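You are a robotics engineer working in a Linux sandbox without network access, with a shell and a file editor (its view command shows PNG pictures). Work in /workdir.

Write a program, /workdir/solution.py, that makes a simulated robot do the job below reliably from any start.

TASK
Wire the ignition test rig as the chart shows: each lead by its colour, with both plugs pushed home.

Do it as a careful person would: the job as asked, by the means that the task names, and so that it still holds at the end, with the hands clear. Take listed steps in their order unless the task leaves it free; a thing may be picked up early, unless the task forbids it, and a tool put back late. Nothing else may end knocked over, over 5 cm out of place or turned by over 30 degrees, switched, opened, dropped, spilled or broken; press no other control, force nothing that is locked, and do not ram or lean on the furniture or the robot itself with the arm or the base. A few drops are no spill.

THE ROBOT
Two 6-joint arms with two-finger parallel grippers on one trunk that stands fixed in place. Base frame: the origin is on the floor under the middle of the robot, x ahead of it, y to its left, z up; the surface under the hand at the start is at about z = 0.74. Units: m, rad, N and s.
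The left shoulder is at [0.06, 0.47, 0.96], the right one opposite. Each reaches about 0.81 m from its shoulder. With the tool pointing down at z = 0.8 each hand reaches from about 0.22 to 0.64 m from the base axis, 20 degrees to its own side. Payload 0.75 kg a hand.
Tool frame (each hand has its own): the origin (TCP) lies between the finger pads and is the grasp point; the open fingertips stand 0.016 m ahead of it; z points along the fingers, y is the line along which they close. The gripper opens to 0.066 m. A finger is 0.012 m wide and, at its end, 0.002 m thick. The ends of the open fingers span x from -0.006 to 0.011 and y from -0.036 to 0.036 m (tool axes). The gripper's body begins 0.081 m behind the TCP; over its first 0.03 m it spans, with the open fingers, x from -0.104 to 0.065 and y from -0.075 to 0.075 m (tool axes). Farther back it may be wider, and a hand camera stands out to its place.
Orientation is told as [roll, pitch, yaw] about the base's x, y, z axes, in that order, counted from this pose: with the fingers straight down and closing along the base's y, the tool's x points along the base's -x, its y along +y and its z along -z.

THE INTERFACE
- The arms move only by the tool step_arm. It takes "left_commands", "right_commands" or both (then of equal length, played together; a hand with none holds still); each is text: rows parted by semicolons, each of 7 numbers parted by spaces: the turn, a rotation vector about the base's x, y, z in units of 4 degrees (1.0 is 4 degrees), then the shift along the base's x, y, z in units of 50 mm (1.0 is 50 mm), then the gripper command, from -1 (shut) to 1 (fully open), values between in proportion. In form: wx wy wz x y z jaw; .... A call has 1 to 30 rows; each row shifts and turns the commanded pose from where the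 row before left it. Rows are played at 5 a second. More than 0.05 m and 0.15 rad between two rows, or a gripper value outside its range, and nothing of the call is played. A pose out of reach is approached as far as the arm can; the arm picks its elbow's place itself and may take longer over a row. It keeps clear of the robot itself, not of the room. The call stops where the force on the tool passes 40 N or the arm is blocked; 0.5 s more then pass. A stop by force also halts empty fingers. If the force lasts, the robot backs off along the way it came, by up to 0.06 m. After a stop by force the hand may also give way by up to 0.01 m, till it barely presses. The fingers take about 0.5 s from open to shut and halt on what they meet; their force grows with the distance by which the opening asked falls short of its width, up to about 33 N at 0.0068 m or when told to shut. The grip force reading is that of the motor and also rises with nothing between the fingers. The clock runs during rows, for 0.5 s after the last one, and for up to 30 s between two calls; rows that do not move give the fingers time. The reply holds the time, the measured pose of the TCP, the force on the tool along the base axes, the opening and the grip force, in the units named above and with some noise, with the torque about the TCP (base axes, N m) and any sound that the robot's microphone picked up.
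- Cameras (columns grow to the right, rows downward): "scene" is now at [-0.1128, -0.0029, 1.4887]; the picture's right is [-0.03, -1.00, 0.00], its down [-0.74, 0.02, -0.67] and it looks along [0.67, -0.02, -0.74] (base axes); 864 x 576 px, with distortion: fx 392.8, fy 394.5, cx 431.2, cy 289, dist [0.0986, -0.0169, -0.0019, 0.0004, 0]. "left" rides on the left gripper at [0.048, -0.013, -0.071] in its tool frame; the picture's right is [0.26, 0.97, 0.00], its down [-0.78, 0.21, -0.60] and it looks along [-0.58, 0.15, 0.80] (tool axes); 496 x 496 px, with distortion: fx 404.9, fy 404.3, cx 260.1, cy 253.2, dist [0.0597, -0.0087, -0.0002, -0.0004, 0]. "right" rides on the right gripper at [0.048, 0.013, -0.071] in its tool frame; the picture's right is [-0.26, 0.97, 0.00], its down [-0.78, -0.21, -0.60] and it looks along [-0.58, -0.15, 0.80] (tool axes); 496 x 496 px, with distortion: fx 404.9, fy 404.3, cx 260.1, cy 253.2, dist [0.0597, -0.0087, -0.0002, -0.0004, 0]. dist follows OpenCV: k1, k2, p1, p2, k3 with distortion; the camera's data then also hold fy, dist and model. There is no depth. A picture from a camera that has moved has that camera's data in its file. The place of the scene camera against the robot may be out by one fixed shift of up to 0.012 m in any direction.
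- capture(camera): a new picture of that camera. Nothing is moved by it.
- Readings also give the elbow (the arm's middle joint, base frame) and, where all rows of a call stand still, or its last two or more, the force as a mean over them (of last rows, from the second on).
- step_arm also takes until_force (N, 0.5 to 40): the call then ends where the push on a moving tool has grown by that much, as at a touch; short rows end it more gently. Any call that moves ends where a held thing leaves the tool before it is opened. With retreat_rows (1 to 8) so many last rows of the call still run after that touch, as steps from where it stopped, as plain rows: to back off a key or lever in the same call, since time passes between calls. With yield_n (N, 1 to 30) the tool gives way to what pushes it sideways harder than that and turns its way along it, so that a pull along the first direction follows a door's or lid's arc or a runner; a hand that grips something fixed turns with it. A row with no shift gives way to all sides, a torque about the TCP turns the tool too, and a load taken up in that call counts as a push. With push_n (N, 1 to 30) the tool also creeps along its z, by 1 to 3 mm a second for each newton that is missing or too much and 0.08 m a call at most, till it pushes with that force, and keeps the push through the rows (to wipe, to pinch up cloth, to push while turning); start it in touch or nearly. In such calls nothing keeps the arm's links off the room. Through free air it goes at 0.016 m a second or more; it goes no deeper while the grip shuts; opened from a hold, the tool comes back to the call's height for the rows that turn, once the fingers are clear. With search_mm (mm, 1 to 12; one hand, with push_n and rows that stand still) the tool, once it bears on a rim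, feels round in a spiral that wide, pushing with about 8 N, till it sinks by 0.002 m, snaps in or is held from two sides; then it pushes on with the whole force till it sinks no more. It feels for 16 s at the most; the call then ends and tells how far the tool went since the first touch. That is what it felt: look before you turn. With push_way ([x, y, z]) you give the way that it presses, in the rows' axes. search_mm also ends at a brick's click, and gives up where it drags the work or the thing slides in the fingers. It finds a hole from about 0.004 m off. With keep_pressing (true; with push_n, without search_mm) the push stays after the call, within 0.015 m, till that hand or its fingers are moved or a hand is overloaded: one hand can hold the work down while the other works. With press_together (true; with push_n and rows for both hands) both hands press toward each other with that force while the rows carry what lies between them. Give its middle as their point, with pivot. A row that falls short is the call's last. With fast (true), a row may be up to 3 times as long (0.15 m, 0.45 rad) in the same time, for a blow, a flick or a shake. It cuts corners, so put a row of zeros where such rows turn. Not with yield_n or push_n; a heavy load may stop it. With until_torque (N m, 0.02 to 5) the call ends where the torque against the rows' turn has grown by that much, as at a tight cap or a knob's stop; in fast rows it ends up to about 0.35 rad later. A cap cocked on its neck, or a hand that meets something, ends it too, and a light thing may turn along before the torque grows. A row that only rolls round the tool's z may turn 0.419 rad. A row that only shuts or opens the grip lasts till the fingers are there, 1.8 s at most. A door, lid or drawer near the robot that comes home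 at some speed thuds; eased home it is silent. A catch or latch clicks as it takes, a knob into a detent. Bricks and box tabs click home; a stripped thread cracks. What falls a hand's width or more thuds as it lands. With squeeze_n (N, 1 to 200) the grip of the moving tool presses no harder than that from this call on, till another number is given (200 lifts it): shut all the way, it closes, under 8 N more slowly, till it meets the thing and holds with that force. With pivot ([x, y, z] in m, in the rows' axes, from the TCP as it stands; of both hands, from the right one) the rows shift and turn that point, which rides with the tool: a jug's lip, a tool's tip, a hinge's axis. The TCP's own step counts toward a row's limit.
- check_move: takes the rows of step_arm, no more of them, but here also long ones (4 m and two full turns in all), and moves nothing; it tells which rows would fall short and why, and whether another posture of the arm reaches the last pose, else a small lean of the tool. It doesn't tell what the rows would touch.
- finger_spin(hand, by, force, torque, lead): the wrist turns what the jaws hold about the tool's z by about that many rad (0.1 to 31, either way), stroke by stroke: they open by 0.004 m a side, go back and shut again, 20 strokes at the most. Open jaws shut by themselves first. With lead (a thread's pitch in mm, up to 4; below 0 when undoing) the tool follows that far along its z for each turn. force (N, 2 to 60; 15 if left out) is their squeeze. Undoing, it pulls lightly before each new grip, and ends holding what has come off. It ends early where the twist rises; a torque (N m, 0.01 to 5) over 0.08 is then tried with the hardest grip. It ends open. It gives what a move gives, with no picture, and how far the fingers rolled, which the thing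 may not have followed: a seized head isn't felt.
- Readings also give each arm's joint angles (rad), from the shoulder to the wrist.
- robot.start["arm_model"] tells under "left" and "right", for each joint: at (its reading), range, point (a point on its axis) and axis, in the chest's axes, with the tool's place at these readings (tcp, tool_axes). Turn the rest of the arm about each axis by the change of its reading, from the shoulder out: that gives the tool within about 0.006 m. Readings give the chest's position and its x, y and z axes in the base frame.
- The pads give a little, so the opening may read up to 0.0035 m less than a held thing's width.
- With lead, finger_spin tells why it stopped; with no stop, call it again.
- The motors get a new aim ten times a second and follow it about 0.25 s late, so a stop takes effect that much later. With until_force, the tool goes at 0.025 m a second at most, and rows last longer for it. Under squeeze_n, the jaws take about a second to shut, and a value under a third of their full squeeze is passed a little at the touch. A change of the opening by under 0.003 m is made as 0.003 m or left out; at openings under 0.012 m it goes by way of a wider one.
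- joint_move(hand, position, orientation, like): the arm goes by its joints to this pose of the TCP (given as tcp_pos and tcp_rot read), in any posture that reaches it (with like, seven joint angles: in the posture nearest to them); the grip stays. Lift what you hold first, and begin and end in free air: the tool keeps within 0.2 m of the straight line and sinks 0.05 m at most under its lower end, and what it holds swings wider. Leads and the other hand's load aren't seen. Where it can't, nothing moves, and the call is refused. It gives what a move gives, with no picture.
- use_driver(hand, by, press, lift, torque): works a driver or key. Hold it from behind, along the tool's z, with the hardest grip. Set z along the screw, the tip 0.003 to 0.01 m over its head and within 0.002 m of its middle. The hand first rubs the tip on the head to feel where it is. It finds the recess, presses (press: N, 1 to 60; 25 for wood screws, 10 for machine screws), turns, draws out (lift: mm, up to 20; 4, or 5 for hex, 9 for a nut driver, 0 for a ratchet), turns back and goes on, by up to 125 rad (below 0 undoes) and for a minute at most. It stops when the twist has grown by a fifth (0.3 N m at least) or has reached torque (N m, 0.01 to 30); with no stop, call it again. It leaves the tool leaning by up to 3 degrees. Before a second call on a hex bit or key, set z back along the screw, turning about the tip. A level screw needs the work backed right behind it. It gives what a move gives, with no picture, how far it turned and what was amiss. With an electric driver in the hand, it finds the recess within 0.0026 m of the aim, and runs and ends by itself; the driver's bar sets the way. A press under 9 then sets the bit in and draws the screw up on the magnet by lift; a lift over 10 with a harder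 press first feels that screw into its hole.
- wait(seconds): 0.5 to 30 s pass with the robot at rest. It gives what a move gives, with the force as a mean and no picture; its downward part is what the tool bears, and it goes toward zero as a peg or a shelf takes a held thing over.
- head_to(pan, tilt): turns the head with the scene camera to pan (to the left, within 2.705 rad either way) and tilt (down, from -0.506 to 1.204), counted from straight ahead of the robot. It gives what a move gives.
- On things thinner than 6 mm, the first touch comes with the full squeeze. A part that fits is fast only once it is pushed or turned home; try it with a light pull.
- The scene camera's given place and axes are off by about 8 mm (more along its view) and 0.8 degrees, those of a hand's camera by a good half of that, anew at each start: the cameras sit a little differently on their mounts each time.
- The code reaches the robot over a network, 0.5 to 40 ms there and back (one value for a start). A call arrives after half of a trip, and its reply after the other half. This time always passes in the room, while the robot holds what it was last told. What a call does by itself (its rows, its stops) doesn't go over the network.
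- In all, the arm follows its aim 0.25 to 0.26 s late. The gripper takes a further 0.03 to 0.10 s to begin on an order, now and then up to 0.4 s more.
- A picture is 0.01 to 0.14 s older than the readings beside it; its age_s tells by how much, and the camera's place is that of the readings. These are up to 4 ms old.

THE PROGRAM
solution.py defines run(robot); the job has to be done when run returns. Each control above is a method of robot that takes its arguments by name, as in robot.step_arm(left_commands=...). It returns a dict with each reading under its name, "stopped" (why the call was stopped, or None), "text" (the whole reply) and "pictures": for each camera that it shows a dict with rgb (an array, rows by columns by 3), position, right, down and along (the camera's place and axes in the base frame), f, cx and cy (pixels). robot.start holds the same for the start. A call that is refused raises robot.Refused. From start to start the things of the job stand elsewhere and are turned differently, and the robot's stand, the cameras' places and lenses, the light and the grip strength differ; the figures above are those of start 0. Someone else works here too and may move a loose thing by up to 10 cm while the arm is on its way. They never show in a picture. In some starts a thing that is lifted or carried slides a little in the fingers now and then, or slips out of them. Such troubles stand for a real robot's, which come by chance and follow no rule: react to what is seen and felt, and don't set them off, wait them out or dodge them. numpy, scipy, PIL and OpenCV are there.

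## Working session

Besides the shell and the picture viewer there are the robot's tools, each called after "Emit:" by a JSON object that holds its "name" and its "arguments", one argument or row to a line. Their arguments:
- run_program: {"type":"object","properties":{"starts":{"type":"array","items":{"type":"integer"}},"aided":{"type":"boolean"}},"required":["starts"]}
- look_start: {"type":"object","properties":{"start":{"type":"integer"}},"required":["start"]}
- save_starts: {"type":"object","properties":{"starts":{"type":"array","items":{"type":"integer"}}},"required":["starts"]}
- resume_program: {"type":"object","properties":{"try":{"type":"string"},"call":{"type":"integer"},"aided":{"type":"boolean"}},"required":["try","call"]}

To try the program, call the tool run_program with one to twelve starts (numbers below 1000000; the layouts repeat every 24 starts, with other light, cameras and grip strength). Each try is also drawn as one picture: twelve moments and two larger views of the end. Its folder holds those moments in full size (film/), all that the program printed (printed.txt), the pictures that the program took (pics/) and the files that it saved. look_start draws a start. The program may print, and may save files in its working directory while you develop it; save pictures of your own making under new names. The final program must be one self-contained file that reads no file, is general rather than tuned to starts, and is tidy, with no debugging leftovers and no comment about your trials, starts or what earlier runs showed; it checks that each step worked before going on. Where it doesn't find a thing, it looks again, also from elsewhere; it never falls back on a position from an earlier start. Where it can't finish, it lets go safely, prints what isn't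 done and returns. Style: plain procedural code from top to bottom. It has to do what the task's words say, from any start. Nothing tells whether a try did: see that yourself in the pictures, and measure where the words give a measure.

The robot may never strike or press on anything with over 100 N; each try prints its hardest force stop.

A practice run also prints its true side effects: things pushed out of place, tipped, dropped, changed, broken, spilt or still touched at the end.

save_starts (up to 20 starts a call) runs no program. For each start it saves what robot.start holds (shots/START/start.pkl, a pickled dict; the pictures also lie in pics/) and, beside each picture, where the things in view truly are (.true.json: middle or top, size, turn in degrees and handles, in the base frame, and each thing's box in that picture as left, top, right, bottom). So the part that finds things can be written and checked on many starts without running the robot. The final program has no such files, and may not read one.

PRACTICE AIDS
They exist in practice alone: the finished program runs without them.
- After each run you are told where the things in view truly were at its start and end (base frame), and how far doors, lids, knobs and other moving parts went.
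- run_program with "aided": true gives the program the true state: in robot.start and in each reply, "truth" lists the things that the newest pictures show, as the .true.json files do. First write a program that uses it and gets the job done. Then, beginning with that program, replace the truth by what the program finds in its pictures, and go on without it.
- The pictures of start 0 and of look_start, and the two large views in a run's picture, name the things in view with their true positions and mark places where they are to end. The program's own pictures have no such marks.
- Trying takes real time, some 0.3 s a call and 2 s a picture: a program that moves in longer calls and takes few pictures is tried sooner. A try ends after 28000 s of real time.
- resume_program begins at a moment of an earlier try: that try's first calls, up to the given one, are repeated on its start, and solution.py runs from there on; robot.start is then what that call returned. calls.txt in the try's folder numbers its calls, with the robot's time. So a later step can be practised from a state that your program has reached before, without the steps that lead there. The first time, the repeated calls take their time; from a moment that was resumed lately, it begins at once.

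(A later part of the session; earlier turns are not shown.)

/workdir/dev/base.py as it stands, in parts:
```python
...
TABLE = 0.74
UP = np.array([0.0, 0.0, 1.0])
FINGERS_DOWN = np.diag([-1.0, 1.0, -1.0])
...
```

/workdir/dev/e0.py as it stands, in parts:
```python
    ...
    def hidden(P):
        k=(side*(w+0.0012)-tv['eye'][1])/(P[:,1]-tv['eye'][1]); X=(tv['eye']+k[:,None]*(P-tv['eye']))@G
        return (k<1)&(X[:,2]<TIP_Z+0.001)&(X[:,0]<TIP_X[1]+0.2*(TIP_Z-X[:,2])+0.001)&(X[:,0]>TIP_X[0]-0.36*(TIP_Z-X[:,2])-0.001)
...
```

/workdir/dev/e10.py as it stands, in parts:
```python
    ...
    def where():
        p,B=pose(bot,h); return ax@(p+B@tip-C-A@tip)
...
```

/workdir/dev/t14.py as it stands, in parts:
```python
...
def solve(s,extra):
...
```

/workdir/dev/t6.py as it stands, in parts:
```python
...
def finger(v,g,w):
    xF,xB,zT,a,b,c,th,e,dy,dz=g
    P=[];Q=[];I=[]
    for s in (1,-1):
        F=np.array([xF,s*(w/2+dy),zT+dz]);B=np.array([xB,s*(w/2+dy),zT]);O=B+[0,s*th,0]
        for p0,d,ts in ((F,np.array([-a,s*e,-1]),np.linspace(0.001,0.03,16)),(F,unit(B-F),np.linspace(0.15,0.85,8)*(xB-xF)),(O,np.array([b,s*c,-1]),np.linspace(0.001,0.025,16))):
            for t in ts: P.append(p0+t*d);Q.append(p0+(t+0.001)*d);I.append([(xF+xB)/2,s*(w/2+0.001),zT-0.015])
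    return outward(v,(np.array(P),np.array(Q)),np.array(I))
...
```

```bash
mkdir -p /workdir/src; cd /workdir/src
cat > s0.py <<'E'
"""Wires the ignition test rig: five coloured leads, ten plugs pushed home.

The socket row is found with the head camera and then surveyed with both hand cameras, which also
calibrates the arms. Each plug is then found, picked up, aimed by sight and pushed in till it snaps.
"""
import itertools
import pickle, time, os  #D

import cv2
import numpy as np
from scipy import ndimage
from scipy.optimize import least_squares
from scipy.spatial.transform import Rotation

# The rig's sockets from left to right, their places along its front, and the chart.
SOCKETS = ('headlamp in', 'regulator DC', 'regulator AC', 'magneto light', 'magneto source', 'magneto pulse',
           'ignition box pulse', 'ignition box source', 'ignition box coil', 'ignition coil in')
ROW = np.array([0.312, 0.216, 0.168, 0.072, 0.024, -0.024, -0.120, -0.168, -0.216, -0.312])
CHART = {'green': (0, 1), 'yellow': (2, 3), 'red': (4, 7), 'blue': (5, 6), 'black': (8, 9)}
HUES = {'red': 3.0, 'yellow': 54.0, 'green': 141.0, 'blue': -141.0}

# Sizes in metres. A plug is measured along its axis from its middle.
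TABLE, SOCKET_HEIGHT, BLOCK_TOP, PARTS_TOP = 0.74, 0.766, 0.812, 0.905
RING, BARREL, PIN = 0.0076, 0.006, 0.0017
TIP, FRONT, REAR, TAIL = 0.025, 0.0138, -0.0132, -0.024
LYING = TABLE + BARREL

# The arms: the joints that move, how far each trails its aim (rad), and its stiffness (N m / rad).
SIDE = {'left': 1, 'right': -1}
JOINTS = [0, 1, 3, 4, 5, 6]
PLAY = np.array([0.001, 0.012, 0.0045, 0.001, 0.001, 0.001])
STIFFNESS = np.array([73.0, 140.0, 300.0, 50.0, 95.0, 5.0])

# The grippers, in the tool's frame.
FULL_OPENING = 0.066
FINGER_FRONT, FINGER_REAR, FINGER_END = -0.0014, 0.0085, 0.016
GRASP = np.array([0.0035, 0.0, 0.0115])

UP = np.array([0.0, 0.0, 1.0])
FINGERS_DOWN = np.diag([-1.0, 1.0, -1.0])


# Geometry

def unit(v):
    return v / np.linalg.norm(v, axis=-1, keepdims=True)


def ramp(x, low, high):
    return np.clip((x - low) / (high - low), 0, 1)


def wrap(angle):
    return (angle + np.pi) % (2 * np.pi) - np.pi


def heading(yaw):
    return np.array([np.cos(yaw), np.sin(yaw), 0.0])


def level_axes(yaw):
    """Rows: ahead, to the left, up."""
    return np.array([heading(yaw), heading(yaw + np.pi / 2), UP])


def attitude(yaw=0.0, lean=0.0, roll=0.0):
    """Tool axes for a level plug heading along yaw: the hand leans back from it and rolls about it."""
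    return Rotation.from_euler('yxz', [-lean, roll, yaw]).as_matrix() @ FINGERS_DOWN


def turn_between(a, b):
    return cv2.Rodrigues(b @ a.T)[0].ravel()


def damped_solve(matrix, wanted):
    return np.linalg.solve(matrix.T @ matrix + 1e-5 * np.eye(matrix.shape[1]), matrix.T @ wanted)


E
cat > s1.py <<'E'
# The arms

def forward(bot, hand, q):
    """Place and axes of the tool at these joint angles, and the Jacobian."""
    model = bot['model'][hand]
    turn, shift = np.eye(3), np.array(bot['reading']['chest position'])
    points, axes = [], []
    for angle, j in zip(q, JOINTS):
        point, axis = np.array(model['point'][j]), unit(np.array(model['axis'][j]))
        points.append(turn @ point + shift)
        axes.append(turn @ axis)
        step = cv2.Rodrigues(axis * (angle - model['at'][j]))[0]
        shift = shift + turn @ (point - step @ point)
        turn = turn @ step
    tcp = turn @ model['tcp'] + shift
    jacobian = np.hstack([np.cross(axes, tcp - np.array(points)), axes]).T
    return tcp, turn @ np.array(model['tool_axes']).T, jacobian


def inverse(bot, hand, q, place, axes):
    """Joint angles near q for a pose, and whether they reach it."""
    q = np.array(q)
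    for _ in range(30):
        tcp, now, jacobian = forward(bot, hand, q)
        error = np.r_[place - tcp, turn_between(now, axes)]
        if np.abs(error).max() < 2e-5:
            break
        step = damped_solve(jacobian, error)
        q += step * min(1.0, 0.5 / np.abs(step).max())
        q[2] = max(q[2], 0.25)
    return q, np.abs(error).max() < 0.002


def posture(bot, hand, place, axes, near=None):
    """Joint angles for a pose with the forearm little twisted (or staying near given angles), and whether they work."""
    wrist = place - 0.2 * axes[:, 2] - bot['model'][hand]['point'][0]
    waist = -np.arctan2(wrist[1], wrist[0])
    seed = [waist, 0.0, 1.3, 0.0, 0.8, wrap(waist + np.arctan2(-axes[0, 1], axes[1, 1]))]
    q, reached = inverse(bot, hand, seed if near is None else near, place, axes)
    low, high = np.array(bot['model'][hand]['range'])[JOINTS].T + bot['offsets'][hand]
    near = np.zeros(6) if near is None else near

    def outside(angles):
        return np.any((angles < low + 0.06) | (angles > high - 0.06))

    q = min(wrap(q), wrap(q * [1, 1, 1, 1, -1, 1] + [0, 0, 0, np.pi, 0, np.pi]),
            key=lambda angles: 100 * outside(angles) + abs(angles[3]) + 0.3 * abs(angles[3] - near[3]))
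    return q, reached and not outside(q)


def read_joints(bot, hand):
    return np.array(bot['reading'][hand + '_joint angles'])[JOINTS]


def read_pose(bot, hand):
    reading = bot['reading']
    turn = Rotation.from_euler('xyz', reading[hand + '_tcp_rot']).as_matrix()
    return np.array(reading[hand + '_tcp_pos']), turn @ FINGERS_DOWN


def corrected(bot, hand, q, place, axes, offsets):
    """Where the tool truly is if the joint readings are out by these offsets."""
    read, true = forward(bot, hand, q), forward(bot, hand, q + offsets)
    return place + true[0] - read[0], true[1] @ read[1].T @ axes


def pose(bot, hand):
    return corrected(bot, hand, read_joints(bot, hand), *read_pose(bot, hand), bot['offsets'][hand])


def tool_point(bot, hand, point):
    place, axes = pose(bot, hand)
    return place + axes @ point


def width(bot, hand):
    return bot['reading'][hand + '_width']


def play_rows(bot, hand, steps):
    """Sends shifts and turns as rows; False if the robot stopped them."""
    jaw = 2 * bot['opening'][hand] / FULL_OPENING - 1
    rows = []
    for step in steps:
        parts = 1 + int(max(np.linalg.norm(step[:3]) / 0.049, np.linalg.norm(step[3:]) / 0.148))
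        rows += ['%.4f %.4f %.4f %.4f %.4f %.4f %.3f' % (*(step[3:] / parts / np.radians(4)), *(step[:3] / parts / 0.05), jaw)] * parts
    for first in range(0, len(rows), 30):
        bot['reading'] = bot['robot'].step_arm(**{hand + '_commands': ';'.join(rows[first:first + 30])})
        bot['calls'] += 1  #D
        note_sounds(bot, hand)  #D
        if bot['reading']['stopped']:
            bot['lag'][hand] = np.zeros(6)
            return False
    return True


def play_path(bot, hand, path):
    """Plays the differences along a path of joint readings."""
    poses = [forward(bot, hand, q) for q in path]
    return play_rows(bot, hand, [np.r_[b[0] - a[0], turn_between(a[1], b[1])] for a, b in zip(poses, poses[1:])])


def set_jaws(bot, hand, opening):
    bot['opening'][hand] = opening
    play_rows(bot, hand, [np.zeros(6)])


def nudge(bot, hand, shift):
    """A small shift of the aim; returns the turn of each joint."""
    q = read_joints(bot, hand)
    turn = damped_solve(forward(bot, hand, q + bot['offsets'][hand])[2], np.r_[shift, 0, 0, 0])
    play_path(bot, hand, [q, q + turn])
    return turn


def move(bot, hand, place, axes, speed=0.25):
    """Takes the tool to a pose in a straight line, allowing for how the joints trail; False if stopped."""
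    start = read_joints(bot, hand) + bot['offsets'][hand]
    here, now = pose(bot, hand)
    origin, origin_axes, _ = forward(bot, hand, start)
    goal = posture(bot, hand, origin + place - here, axes @ now.T @ origin_axes, start)[0]
    way = forward(bot, hand, goal)[0] - origin
    count = 1 + int(max(np.linalg.norm(way) / (speed / 5), np.linalg.norm(goal - start) / 0.14))
    shares = np.linspace(0, 1, count + 1)
    path = start + np.outer(shares, goal - start)
    for q, share in zip(path, shares):
        for _ in range(3):
            tcp, _, jacobian = forward(bot, hand, q)
            q[:3] += np.clip(damped_solve(jacobian[:3, :3], origin + share * way - tcp), -0.2, 0.2)
    travel = path[-1] - path[max(count - 3, 0)]
    lag = np.where(np.abs(travel) > 0.0012, np.sign(travel) * PLAY, bot['lag'][hand] * 0.7)
    path += np.outer(shares, lag - bot['lag'][hand]) - bot['offsets'][hand]
    bot['lag'][hand] = lag
    return play_path(bot, hand, path)


def settle(bot, hand, place, axes, within=0.002, speed=0.25):
    """Moves and corrects till the tool is at the pose; False if it was stopped or stays far off."""
    for _ in range(4):
        here, now = pose(bot, hand)
        if np.linalg.norm(place - here) < within and np.linalg.norm(turn_between(now, axes)) < 0.012 + 3 * within:
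            return True
        if not move(bot, hand, place, axes, speed):
            return False
    return np.linalg.norm(place - pose(bot, hand)[0]) < within + 0.006


def travel(bot, hand, place, axes, height, within=0.004, speed=0.25):
    """Goes up to a height, across, and down to the pose."""
    here, now = pose(bot, hand)
    if here[2] < height - 0.01 and not move(bot, hand, here + (height - here[2]) * UP, now, speed):
        return False
    if not settle(bot, hand, place + max(height - place[2], 0) * UP, axes, 0.015, speed):
        return False
    return settle(bot, hand, place, axes, within, speed)


def creep(bot, hand, point, goal, way, beyond):
    """Steps a point of the tool along a line to a goal and at most so far beyond; returns how far the aim pressed on at a touch."""
    pressed = 0.0
    for _ in range(30):
        off = tool_point(bot, hand, point) - goal
        along = off @ way
        if along > beyond:
            return 0.0
        step = np.clip(-0.5 * along, 0.0015, 0.004)
        nudge(bot, hand, step * way - (0.5 if pressed < 0.001 else 0.0) * (off - along * way))
        advance = (tool_point(bot, hand, point) - goal) @ way - along
        pressed = pressed + step - advance if advance < 0.5 * step else 0.0
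        say('    creep', mm(off), 'pressed %.1f' % (pressed * 1000), level=2)  #D
        if pressed > 0.0032 or bot['reading']['stopped']:
            break
    return max(pressed, 0.001)


def park(bot, hand):
    """Takes a hand up and aside, out of the head camera's view of the work."""
    place = np.array([0.32, 0.45 * SIDE[hand], 1.0])
    for _ in range(3):
        if np.linalg.norm(pose(bot, hand)[0] - place) < 0.04 or travel(bot, hand, place, attitude(), 0.87, 0.04):
            break


E
cat > s2.py <<'E'
# Pictures

def as_view(picture):
    lens = np.array([[picture['f'], 0, picture['cx']], [0, picture.get('fy', picture['f']), picture['cy']], [0, 0, 1.0]])
    rgb = np.asarray(picture['rgb'], np.float32)
    return {'rgb': rgb, 'clear': np.ones(rgb.shape[:2], np.float32), 'eye': np.array(picture['position'], float),
            'axes': np.array([picture['right'], picture['down'], picture['along']], float),
            'lens': lens, 'dist': np.array(picture.get('dist', np.zeros(5)), float)}


def carried(view, place, axes):
    """A view told in a frame with this pose, now told in the outer frame."""
    return dict(view, eye=place + axes @ view['eye'], axes=view['axes'] @ axes.T)


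def project(view, points):
    local = (np.asarray(points) - view['eye']) @ view['axes'].T
    depth = np.maximum(local[..., 2], 1e-3)
    x, y = local[..., 0] / depth, local[..., 1] / depth
    k1, k2, p1, p2, k3 = view['dist']
    r2 = np.minimum(x * x + y * y, 3.5)
    gain = 1 + r2 * (k1 + r2 * (k2 + r2 * k3))
    u = x * gain + 2 * p1 * x * y + p2 * (r2 + 2 * x * x)
    v = y * gain + p1 * (r2 + 2 * y * y) + 2 * p2 * x * y
    lens = view['lens']
    return np.stack([lens[0, 0] * u + lens[0, 2], lens[1, 1] * v + lens[1, 2]], -1)


def sample(image, pixels):
    grid = np.asarray(pixels, np.float32)
    return cv2.remap(image, grid[..., 0], grid[..., 1], cv2.INTER_LINEAR, borderMode=cv2.BORDER_REPLICATE)


def visible(view, pixels):
    rows, columns = view['clear'].shape
    inside = np.all((pixels >= 3) & (pixels <= np.array([columns, rows]) - 4), axis=-1)
    return inside & (sample(view['clear'], np.clip(pixels, 0, columns).reshape(-1, pixels.shape[-2], 2)).reshape(inside.shape) > 0.5)


def covered(view, *bodies):
    """The view with what lies behind these convex bodies marked as hidden."""
    clear = view['clear'].copy()
    for corners in bodies:
        cv2.fillConvexPoly(clear, cv2.convexHull(np.clip(project(view, corners), -5000, 5000).astype(np.int32)), 0)
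    return dict(view, clear=clear)


def finger_corners(side, opening, length, margin=0.0):
    """Corners of the tapering end of one finger."""
    corners = []
    for back in (-margin, length):
        for x, y in itertools.product((FINGER_FRONT - 0.361 * back - margin, FINGER_REAR + 0.2 * back + margin),
                                      (-margin, 0.0024 + 0.433 * back + margin)):
            corners.append([x, side * (opening / 2 + y), FINGER_END - back])
    return np.array(corners)


def tool_look(bot, hand):
    """A picture of a hand's camera, told in the tool's frame."""
    view = as_view(bot['robot'].capture(camera=hand)['pictures'][hand])
    bot['calls'] += 1  #D
    place, axes = read_pose(bot, hand)
    return carried(view, bot['mount'][hand] - place @ axes, axes.T)


def without_fingers(view, opening):
    return covered(view, *(finger_corners(side, opening, 0.055, 0.0007) for side in (1, -1)))


def hand_look(bot, hand):
    return carried(without_fingers(tool_look(bot, hand), width(bot, hand)), *pose(bot, hand))


def head_look(bot):
    for hand in SIDE:
        park(bot, hand)
    bot['calls'] += 1  #D
    return carried(as_view(bot['robot'].capture(camera='scene')['pictures']['scene']), *bot['head'])


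def flat_view(view, centre, axes, halves, cell):
    """The picture laid on a plane spanned by two axes: the grid of places, their colours, and which are seen."""
    a, b = np.meshgrid(*(np.arange(-half, half, cell) for half in halves), indexing='ij')
    grid = centre + a[..., None] * axes[0] + b[..., None] * axes[1]
    pixels = project(view, grid)
    return grid, sample(view['rgb'], pixels), visible(view, pixels)


def hue_and_saturation(rgb):
    level = rgb.mean(-1) + 0.05
    a = (rgb[..., 0] - (rgb[..., 1] + rgb[..., 2]) / 2) / level
    b = (rgb[..., 1] - rgb[..., 2]) * 0.866 / level
    return np.degrees(np.arctan2(b, a)), np.hypot(a, b)


def annulus(inner, outer, cell, extent=0.012):
    half = int(extent / cell)
    r = np.hypot(*np.mgrid[-half:half + 1, -half:half + 1]) * cell
    inside = ramp(np.minimum(r - inner, outer - r), -cell / 2, cell / 2)
    return (inside / inside.sum()).astype(np.float32)


def filtered(image, kernel):
    return cv2.filter2D(image.astype(np.float32), -1, kernel, borderType=cv2.BORDER_CONSTANT)


def outward(view, points, inner):
    """Pixels of outline points and the normals there, given the points with their neighbours, and points inside."""
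    pixels = project(view, points[0])
    normals = unit(project(view, points[1]) - pixels)[:, ::-1] * [1, -1]
    return pixels, normals * np.sign(((pixels - project(view, inner)) * normals).sum(-1))[:, None]


def find_edges(image, pixels, normals, reach, contrast):
    """The best edge along each normal within reach, and its strength."""
    steps = np.arange(-reach - 2, reach + 2.01, 0.5)
    lines = pixels[:, None] + normals[:, None] * steps[:, None]
    sideways = normals[:, None, ::-1] * [1.0, -1.0]
    profiles = sum(sample(image, lines + k * sideways) for k in (-1, 0, 1)) / 3
    strength = contrast(profiles[:, :-4], profiles[:, 4:])
    steps = steps[2:-2]
    peak = np.zeros(strength.shape, bool)
    peak[:, 1:-1] = (strength[:, 1:-1] >= strength[:, :-2]) & (strength[:, 1:-1] > strength[:, 2:])
    best = np.clip((strength * peak * (1 - 0.4 * (steps / (reach + 1)) ** 2)).argmax(1), 1, len(steps) - 2)
    rows = np.arange(len(pixels))
    a, b, c = (strength[rows, best + k] for k in (-1, 0, 1))
    offset = steps[best] + 0.25 * np.clip((a - c) / np.minimum(a - 2 * b + c, -1e-6), -1, 1)
    return pixels + normals * offset[:, None], np.maximum(b, 0) * peak[rows, best]


def any_step(inside, outside):
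    return np.linalg.norm(outside - inside, axis=-1) / (inside.mean(-1) + outside.mean(-1) + 20)


def brass_to_white(inside, outside):
    return np.minimum(outside.min(-1) - inside.min(-1), 1) * ramp(hue_and_saturation(inside)[1], 0.15, 0.35)


E
cat > s3.py <<'E'
# Finding the rig and calibrating the cameras and arms on it

def socket_place(rig, number):
    return rig['centre'] + ROW[number] * heading(rig['yaw'] + np.pi / 2)


def find_row(view):
    """The row of brass sockets in a head picture: how well it matches, its centre, its yaw and its apparent scale."""
    cell = 0.002
    grid, rgb, seen = flat_view(view, np.array([0.53, 0.0, SOCKET_HEIGHT]), np.eye(3), (0.19, 0.56), cell)
    rgb = rgb / np.median(rgb[seen], axis=0)
    level = np.log(rgb.min(-1) + 0.05)
    warm = np.log(rgb[..., 0] + 0.05) - np.log(rgb[..., 2] + 0.05)
    spot, around = annulus(-1, 0.006, cell, 0.02), annulus(0.010, 0.016, cell, 0.02)
    spots = np.sqrt(ramp(filtered(level, around - spot), 0.05, 0.6) * ramp(filtered(warm, spot - around), 0, 0.25))
    spots = cv2.GaussianBlur(spots * ramp(filtered(level, around), -0.3, 0) * seen, (0, 0), 1)
    padded = np.pad(spots, 170)
    best = (-1, None, None, None)
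    for yaw, scale in itertools.product(np.arange(-0.25, 0.25, 0.008), np.arange(0.96, 1.041, 0.005)):
        shifts = 170 + np.round(np.outer(ROW * scale / cell, level_axes(yaw)[1, :2])).astype(int)
        total = sum(padded[i:i + spots.shape[0], j:j + spots.shape[1]] for i, j in shifts) / len(ROW)
        if total.max() > best[0]:
            best = (total.max(), grid[np.unravel_index(total.argmax(), total.shape)], yaw, scale)
    return best


def fit_mount(view, opening):
    """How far a hand's camera sits from its told place, by the edges of the fingers in its picture."""
    points, ahead, inner = [], [], []
    for side in (1, -1):
        face = side * (opening / 2 + 0.0002)
        front, rear = np.array([FINGER_FRONT, face, FINGER_END]), np.array([FINGER_REAR, face, FINGER_END])
        for corner, way, lengths in ((front, [-0.361, side * 0.099, -1], np.linspace(0.001, 0.03, 16)),
                                     (front, [1, 0, 0], np.linspace(0.0015, 0.0085, 10)),
                                     (rear + [0, side * 0.0022, 0], [0.2, side * 0.433, -1], np.linspace(0.001, 0.025, 16))):
            points += list(corner + np.outer(lengths, way))
            ahead += list(corner + np.outer(lengths + 0.001, way))
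            inner += [(front + rear) / 2 + [0, side * 0.001, -0.015]] * len(lengths)
    points = np.array(points)
    normals = outward(view, (points, np.array(ahead)), np.array(inner))[1]
    grey = cv2.GaussianBlur(view['rgb'].mean(-1), (0, 0), 1.5)
    shifts = np.array(list(itertools.product(np.arange(-0.014, 0.0141, 0.001), repeat=3)))
    pixels = project(view, points - shifts[:, None])
    inside, outside = sample(grey, pixels - 3 * normals), sample(grey, pixels + 3 * normals)
    step = (outside - inside) / (outside + inside + 10)
    shift = shifts[np.minimum(np.abs(step) + step / 2, 0.15).mean(1).argmax()]
    for reach in (6, 3, 2):
        edges, strength = find_edges(view['rgb'], project(view, points - shift), normals, reach, any_step)
        fit = least_squares(lambda s: ((project(view, points - s) - edges) * normals).sum(1) * ramp(strength, 0.02, 0.08),
                            shift, loss='cauchy', f_scale=0.5, x_scale=0.001)
        shift = fit.x
    return shift, np.mean((np.abs(fit.fun) < 0.8) & (strength > 0.03))


def fit_ring(view, centre, axes, radius, firmness):
    """Fits the rim of a socket's brass ring; firmness ties it to the plane it starts in. Gives the share of the rim found."""
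    start = centre
    angles = np.linspace(0, 2 * np.pi, 48, endpoint=False)
    rim, next_to = (radius * (np.outer(np.cos(a), axes[1]) + np.outer(np.sin(a), axes[2])) for a in (angles, angles + 0.02))
    for reach in (6, 3, 2):
        pixels, normals = outward(view, (centre + rim, centre + next_to), centre)
        edges, strength = find_edges(view['rgb'], pixels, normals, reach, brass_to_white)
        weight = ramp(strength, 0.1, 0.2) * visible(view, edges + 2 * normals) * visible(view, edges - 2 * normals)
        fit = least_squares(lambda c: np.r_[((project(view, c + rim) - edges) * normals).sum(1) * weight,
                                            firmness * (c - start) @ axes[0], 100 * (c - start) @ axes[1:].T],
                            centre, loss='cauchy', f_scale=0.5, x_scale=0.001)
        centre = fit.x
    return centre, np.mean((np.abs(fit.fun[:-3]) < 0.8) & (weight > 0.5))


def find_rings(view, middle, yaw, halves, radius=RING, firmness=20.0):
    """Socket rings on the rig's front near a place, as centres with the share of the rim that was seen."""
    cell, axes = 0.001, level_axes(yaw)
    grid, rgb, seen = flat_view(view, middle, axes[1:], np.array(halves) + 0.012, cell)
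    if seen.sum() < 100:
        return []
    level = rgb.min(-1)
    white = np.median(rgb[seen & (level >= np.percentile(level[seen], 80))], axis=0) + 1
    hue, saturation = hue_and_saturation(rgb / white)
    brass = ramp(saturation, 0.2, 0.45) * ramp(np.abs(hue - 40), 24, 14) * seen
    inner, outer = annulus(0.0035, RING - 0.0008, cell), annulus(RING + 0.0012, RING + 0.004, cell)
    score = filtered(brass, inner - outer) * ramp(filtered((rgb / white).min(-1) * seen, outer) / (filtered(seen, outer) + 0.01), 0.25, 0.45)
    balanced = dict(view, rgb=(view['rgb'] / white).astype(np.float32))
    peaks = grid[(score > 0.2) & (score == ndimage.maximum_filter(score, 21))]
    return [fit_ring(balanced, place, axes, radius, firmness) for place in peaks]


def survey(bot, hand):
    """Looks at the sockets with one hand from several postures; returns the rings seen, in the tool's frame, with the readings."""
    side, rig = SIDE[hand], bot['rig']
    set_jaws(bot, hand, FULL_OPENING)
    shots = []
    for along, yaw, lean, roll, distance in SURVEY:
        axes = attitude(rig['yaw'] + yaw * side, lean, roll * side)
        sight = axes @ [-0.58, 0.15 * side, 0.8]
        aim = rig['centre'] + along * side * level_axes(rig['yaw'])[1]
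        for retreat in np.arange(0, 0.15, 0.01):
            place = aim - distance * sight + retreat * np.array([-0.7, 0.5 * side, 0.3])
            place[2] = max(place[2], 0.815)
            if place[0] < aim[0] - 0.075 and effort(bot, hand, place, axes, 0.6) < 3:
                break
        if travel(bot, hand, place, axes, 0.82, 0.02):
            shots.append((tool_look(bot, hand), read_joints(bot, hand), *read_pose(bot, hand)))
    opening = width(bot, hand)
    park(bot, hand)
    if not shots:
        return []
    views = [shot[0] for shot in shots]
    views.append(dict(views[0], rgb=np.mean([view['rgb'] for view in views], axis=0)))
    shift, quality = max((fit_mount(view, opening) for view in views[-3:]), key=lambda fit: fit[1])
    bot['mount'][hand] = bot['mount'][hand] + shift
    say('mount', hand, mm(shift), 'quality %.2f' % quality, [(mm(a), round(b, 2)) for a, b in (fit_mount(view, opening) for view in views)])  #D
    sightings = []
    for view, q, place, axes in shots:
        eye = view['eye'] + shift
        view = carried(without_fingers(dict(view, eye=eye), opening), *corrected(bot, hand, q, place, axes, bot['offsets'][hand]))
        sightings.append({'hand': hand, 'q': q, 'place': place, 'axes': axes, 'eye': eye, 'view': view})
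    for sighting in sightings:
        view = sighting.pop('view')
        place, axes = corrected(bot, hand, sighting['q'], sighting['place'], sighting['axes'], bot['offsets'][hand])
        middle = view['eye'] + view['axes'][2] * (rig['centre'][0] - view['eye'][0]) / view['axes'][2, 0]
        rings = find_rings(view, np.r_[middle[:2], SOCKET_HEIGHT], rig['yaw'], (0.15, 0.04))
        sighting['rings'] = np.array([(centre - place) @ axes for centre, share in rings if share > 0.7])
        say('  rings', hand, [(mm(c - rig['centre']), round(s, 2)) for c, s in rings], level=2)  #D
    return [sighting for sighting in sightings if len(sighting['rings'])]


def calibrate(bot, sightings):
    """Solves the rig's place and each arm's joint offsets from the rings seen; True if they agree well."""
    spread = np.r_[0.015, 0.015, 0.02, [0.05] * 12, 0.03, 0.03]
    arm = {'left': 0, 'right': 1}

    def unpack(x):
        x = x * spread
        rig = {'centre': bot['rig']['centre'] + np.r_[x[:2], 0], 'yaw': bot['rig']['yaw'] + x[2]}
        return rig, x[3:15].reshape(2, 6), 1 + x[15:]

    def misses(x, slide=(0, 0)):
        """For each ring seen and each socket: the miss across the line of sight (mm) and along it (per cent)."""
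        rig, offsets, scales = unpack(x)
        sockets = np.array([socket_place(rig, number) for number in range(len(ROW))])
        rows = []
        for s in sightings:
            k = arm[s['hand']]
            place, axes = corrected(bot, s['hand'], s['q'], s['place'], s['axes'], offsets[k])
            wanted = (sockets + [0, slide[k], 0] - place) @ axes - s['eye']
            for seen in s['rings'] - s['eye']:
                distance = np.linalg.norm(seen)
                depth = np.linalg.norm(wanted, axis=1) / (distance * scales[k]) - 1
                rows.append(np.c_[(unit(wanted) - unit(seen)) * distance * 1000, depth * 100])
        return np.array(rows)

    owner = np.array([arm[s['hand']] for s in sightings for _ in s['rings']])
    if min(np.sum(owner == 0), np.sum(owner == 1)) < 6:
        return False
    x = np.zeros(len(spread))
    slides = np.arange(-0.06, 0.061, 0.004)
    match = np.array([np.exp(-0.5 * (misses(x, (slide, slide))[..., 1].__abs__().min(1) / 10) ** 2) for slide in slides])
    table = misses(x, [slides[match[:, owner == k].sum(1).argmax()] for k in (0, 1)])
    for _ in range(3):
        labels = (np.arange(len(owner)), np.linalg.norm(table, axis=-1).argmin(1))
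        x = least_squares(lambda x: np.r_[misses(x)[labels].ravel(), x], x, loss='soft_l1', max_nfev=15).x
        table = misses(x)
    errors = np.linalg.norm(table[labels][:, :3], axis=1)
    rig, offsets, scales = unpack(x)
    say('calibration', mm(rig['centre']), 'yaw %.2f' % np.degrees(rig['yaw']), np.degrees(offsets).round(1).tolist(), scales.round(3), 'errors', errors.round(1).tolist(), labels[1].tolist())  #D
    if min(np.mean(errors[owner == k] < 3) for k in (0, 1)) < 0.7:
        return False
    bot['rig'] = rig
    bot['offsets'] = {hand: offsets[k] for hand, k in arm.items()}
    bot['ring'] = {hand: RING / scales[k] for hand, k in arm.items()}
    return True


def locate_rig(bot):
    """Finds the rig, calibrates both arms on it and corrects the head camera to match; False if that fails."""
    for pan, tilt in ((0.0, 0.85), (0.05, 0.95), (-0.05, 0.75)):
        bot['reading'] = bot['robot'].head_to(pan=pan, tilt=tilt)
        bot['calls'] += 1  #D
        view = head_look(bot)
        score, centre, yaw, scale = find_row(view)
        say('row', round(score, 2), mm(centre), round(yaw, 3), round(scale, 3))  #D
        if score < 0.45:
            continue
        bot['rig'] = {'centre': centre, 'yaw': yaw}
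        sightings = survey(bot, 'left') + survey(bot, 'right')
        pickle.dump((sightings, bot['rig'], bot['model']), open('survey.pkl', 'wb'))  #D
        if calibrate(bot, sightings):
            turn = level_axes(bot['rig']['yaw'] - yaw).T
            eye = bot['rig']['centre'] + turn @ (view['eye'] - centre) / scale
            bot['head'] = (eye - turn @ view['eye'], turn)
            return True
    return False


E
python3 - <<'E'
s=open('/workdir/src/s0.py').read()
s=s.replace("UP = np.array(","""# Survey looks of the left hand (the right one mirrors them): place along the row, yaw, lean, roll, distance.
SURVEY = ((0.27, 0.0, 0.3, 0.0, 0.15), (0.19, 0.4, 0.6, 0.1, 0.08), (0.19, -0.1, 0.4, -0.1, 0.07),
          (0.12, -0.4, 0.35, -0.2, 0.13), (0.025, 0.0, 0.4, -0.35, 0.1), (-0.02, -0.3, 0.6, -0.3, 0.12))

UP = np.array(""")
open('/workdir/src/s0.py','w').write(s)
E
```

```text
(no output)
```

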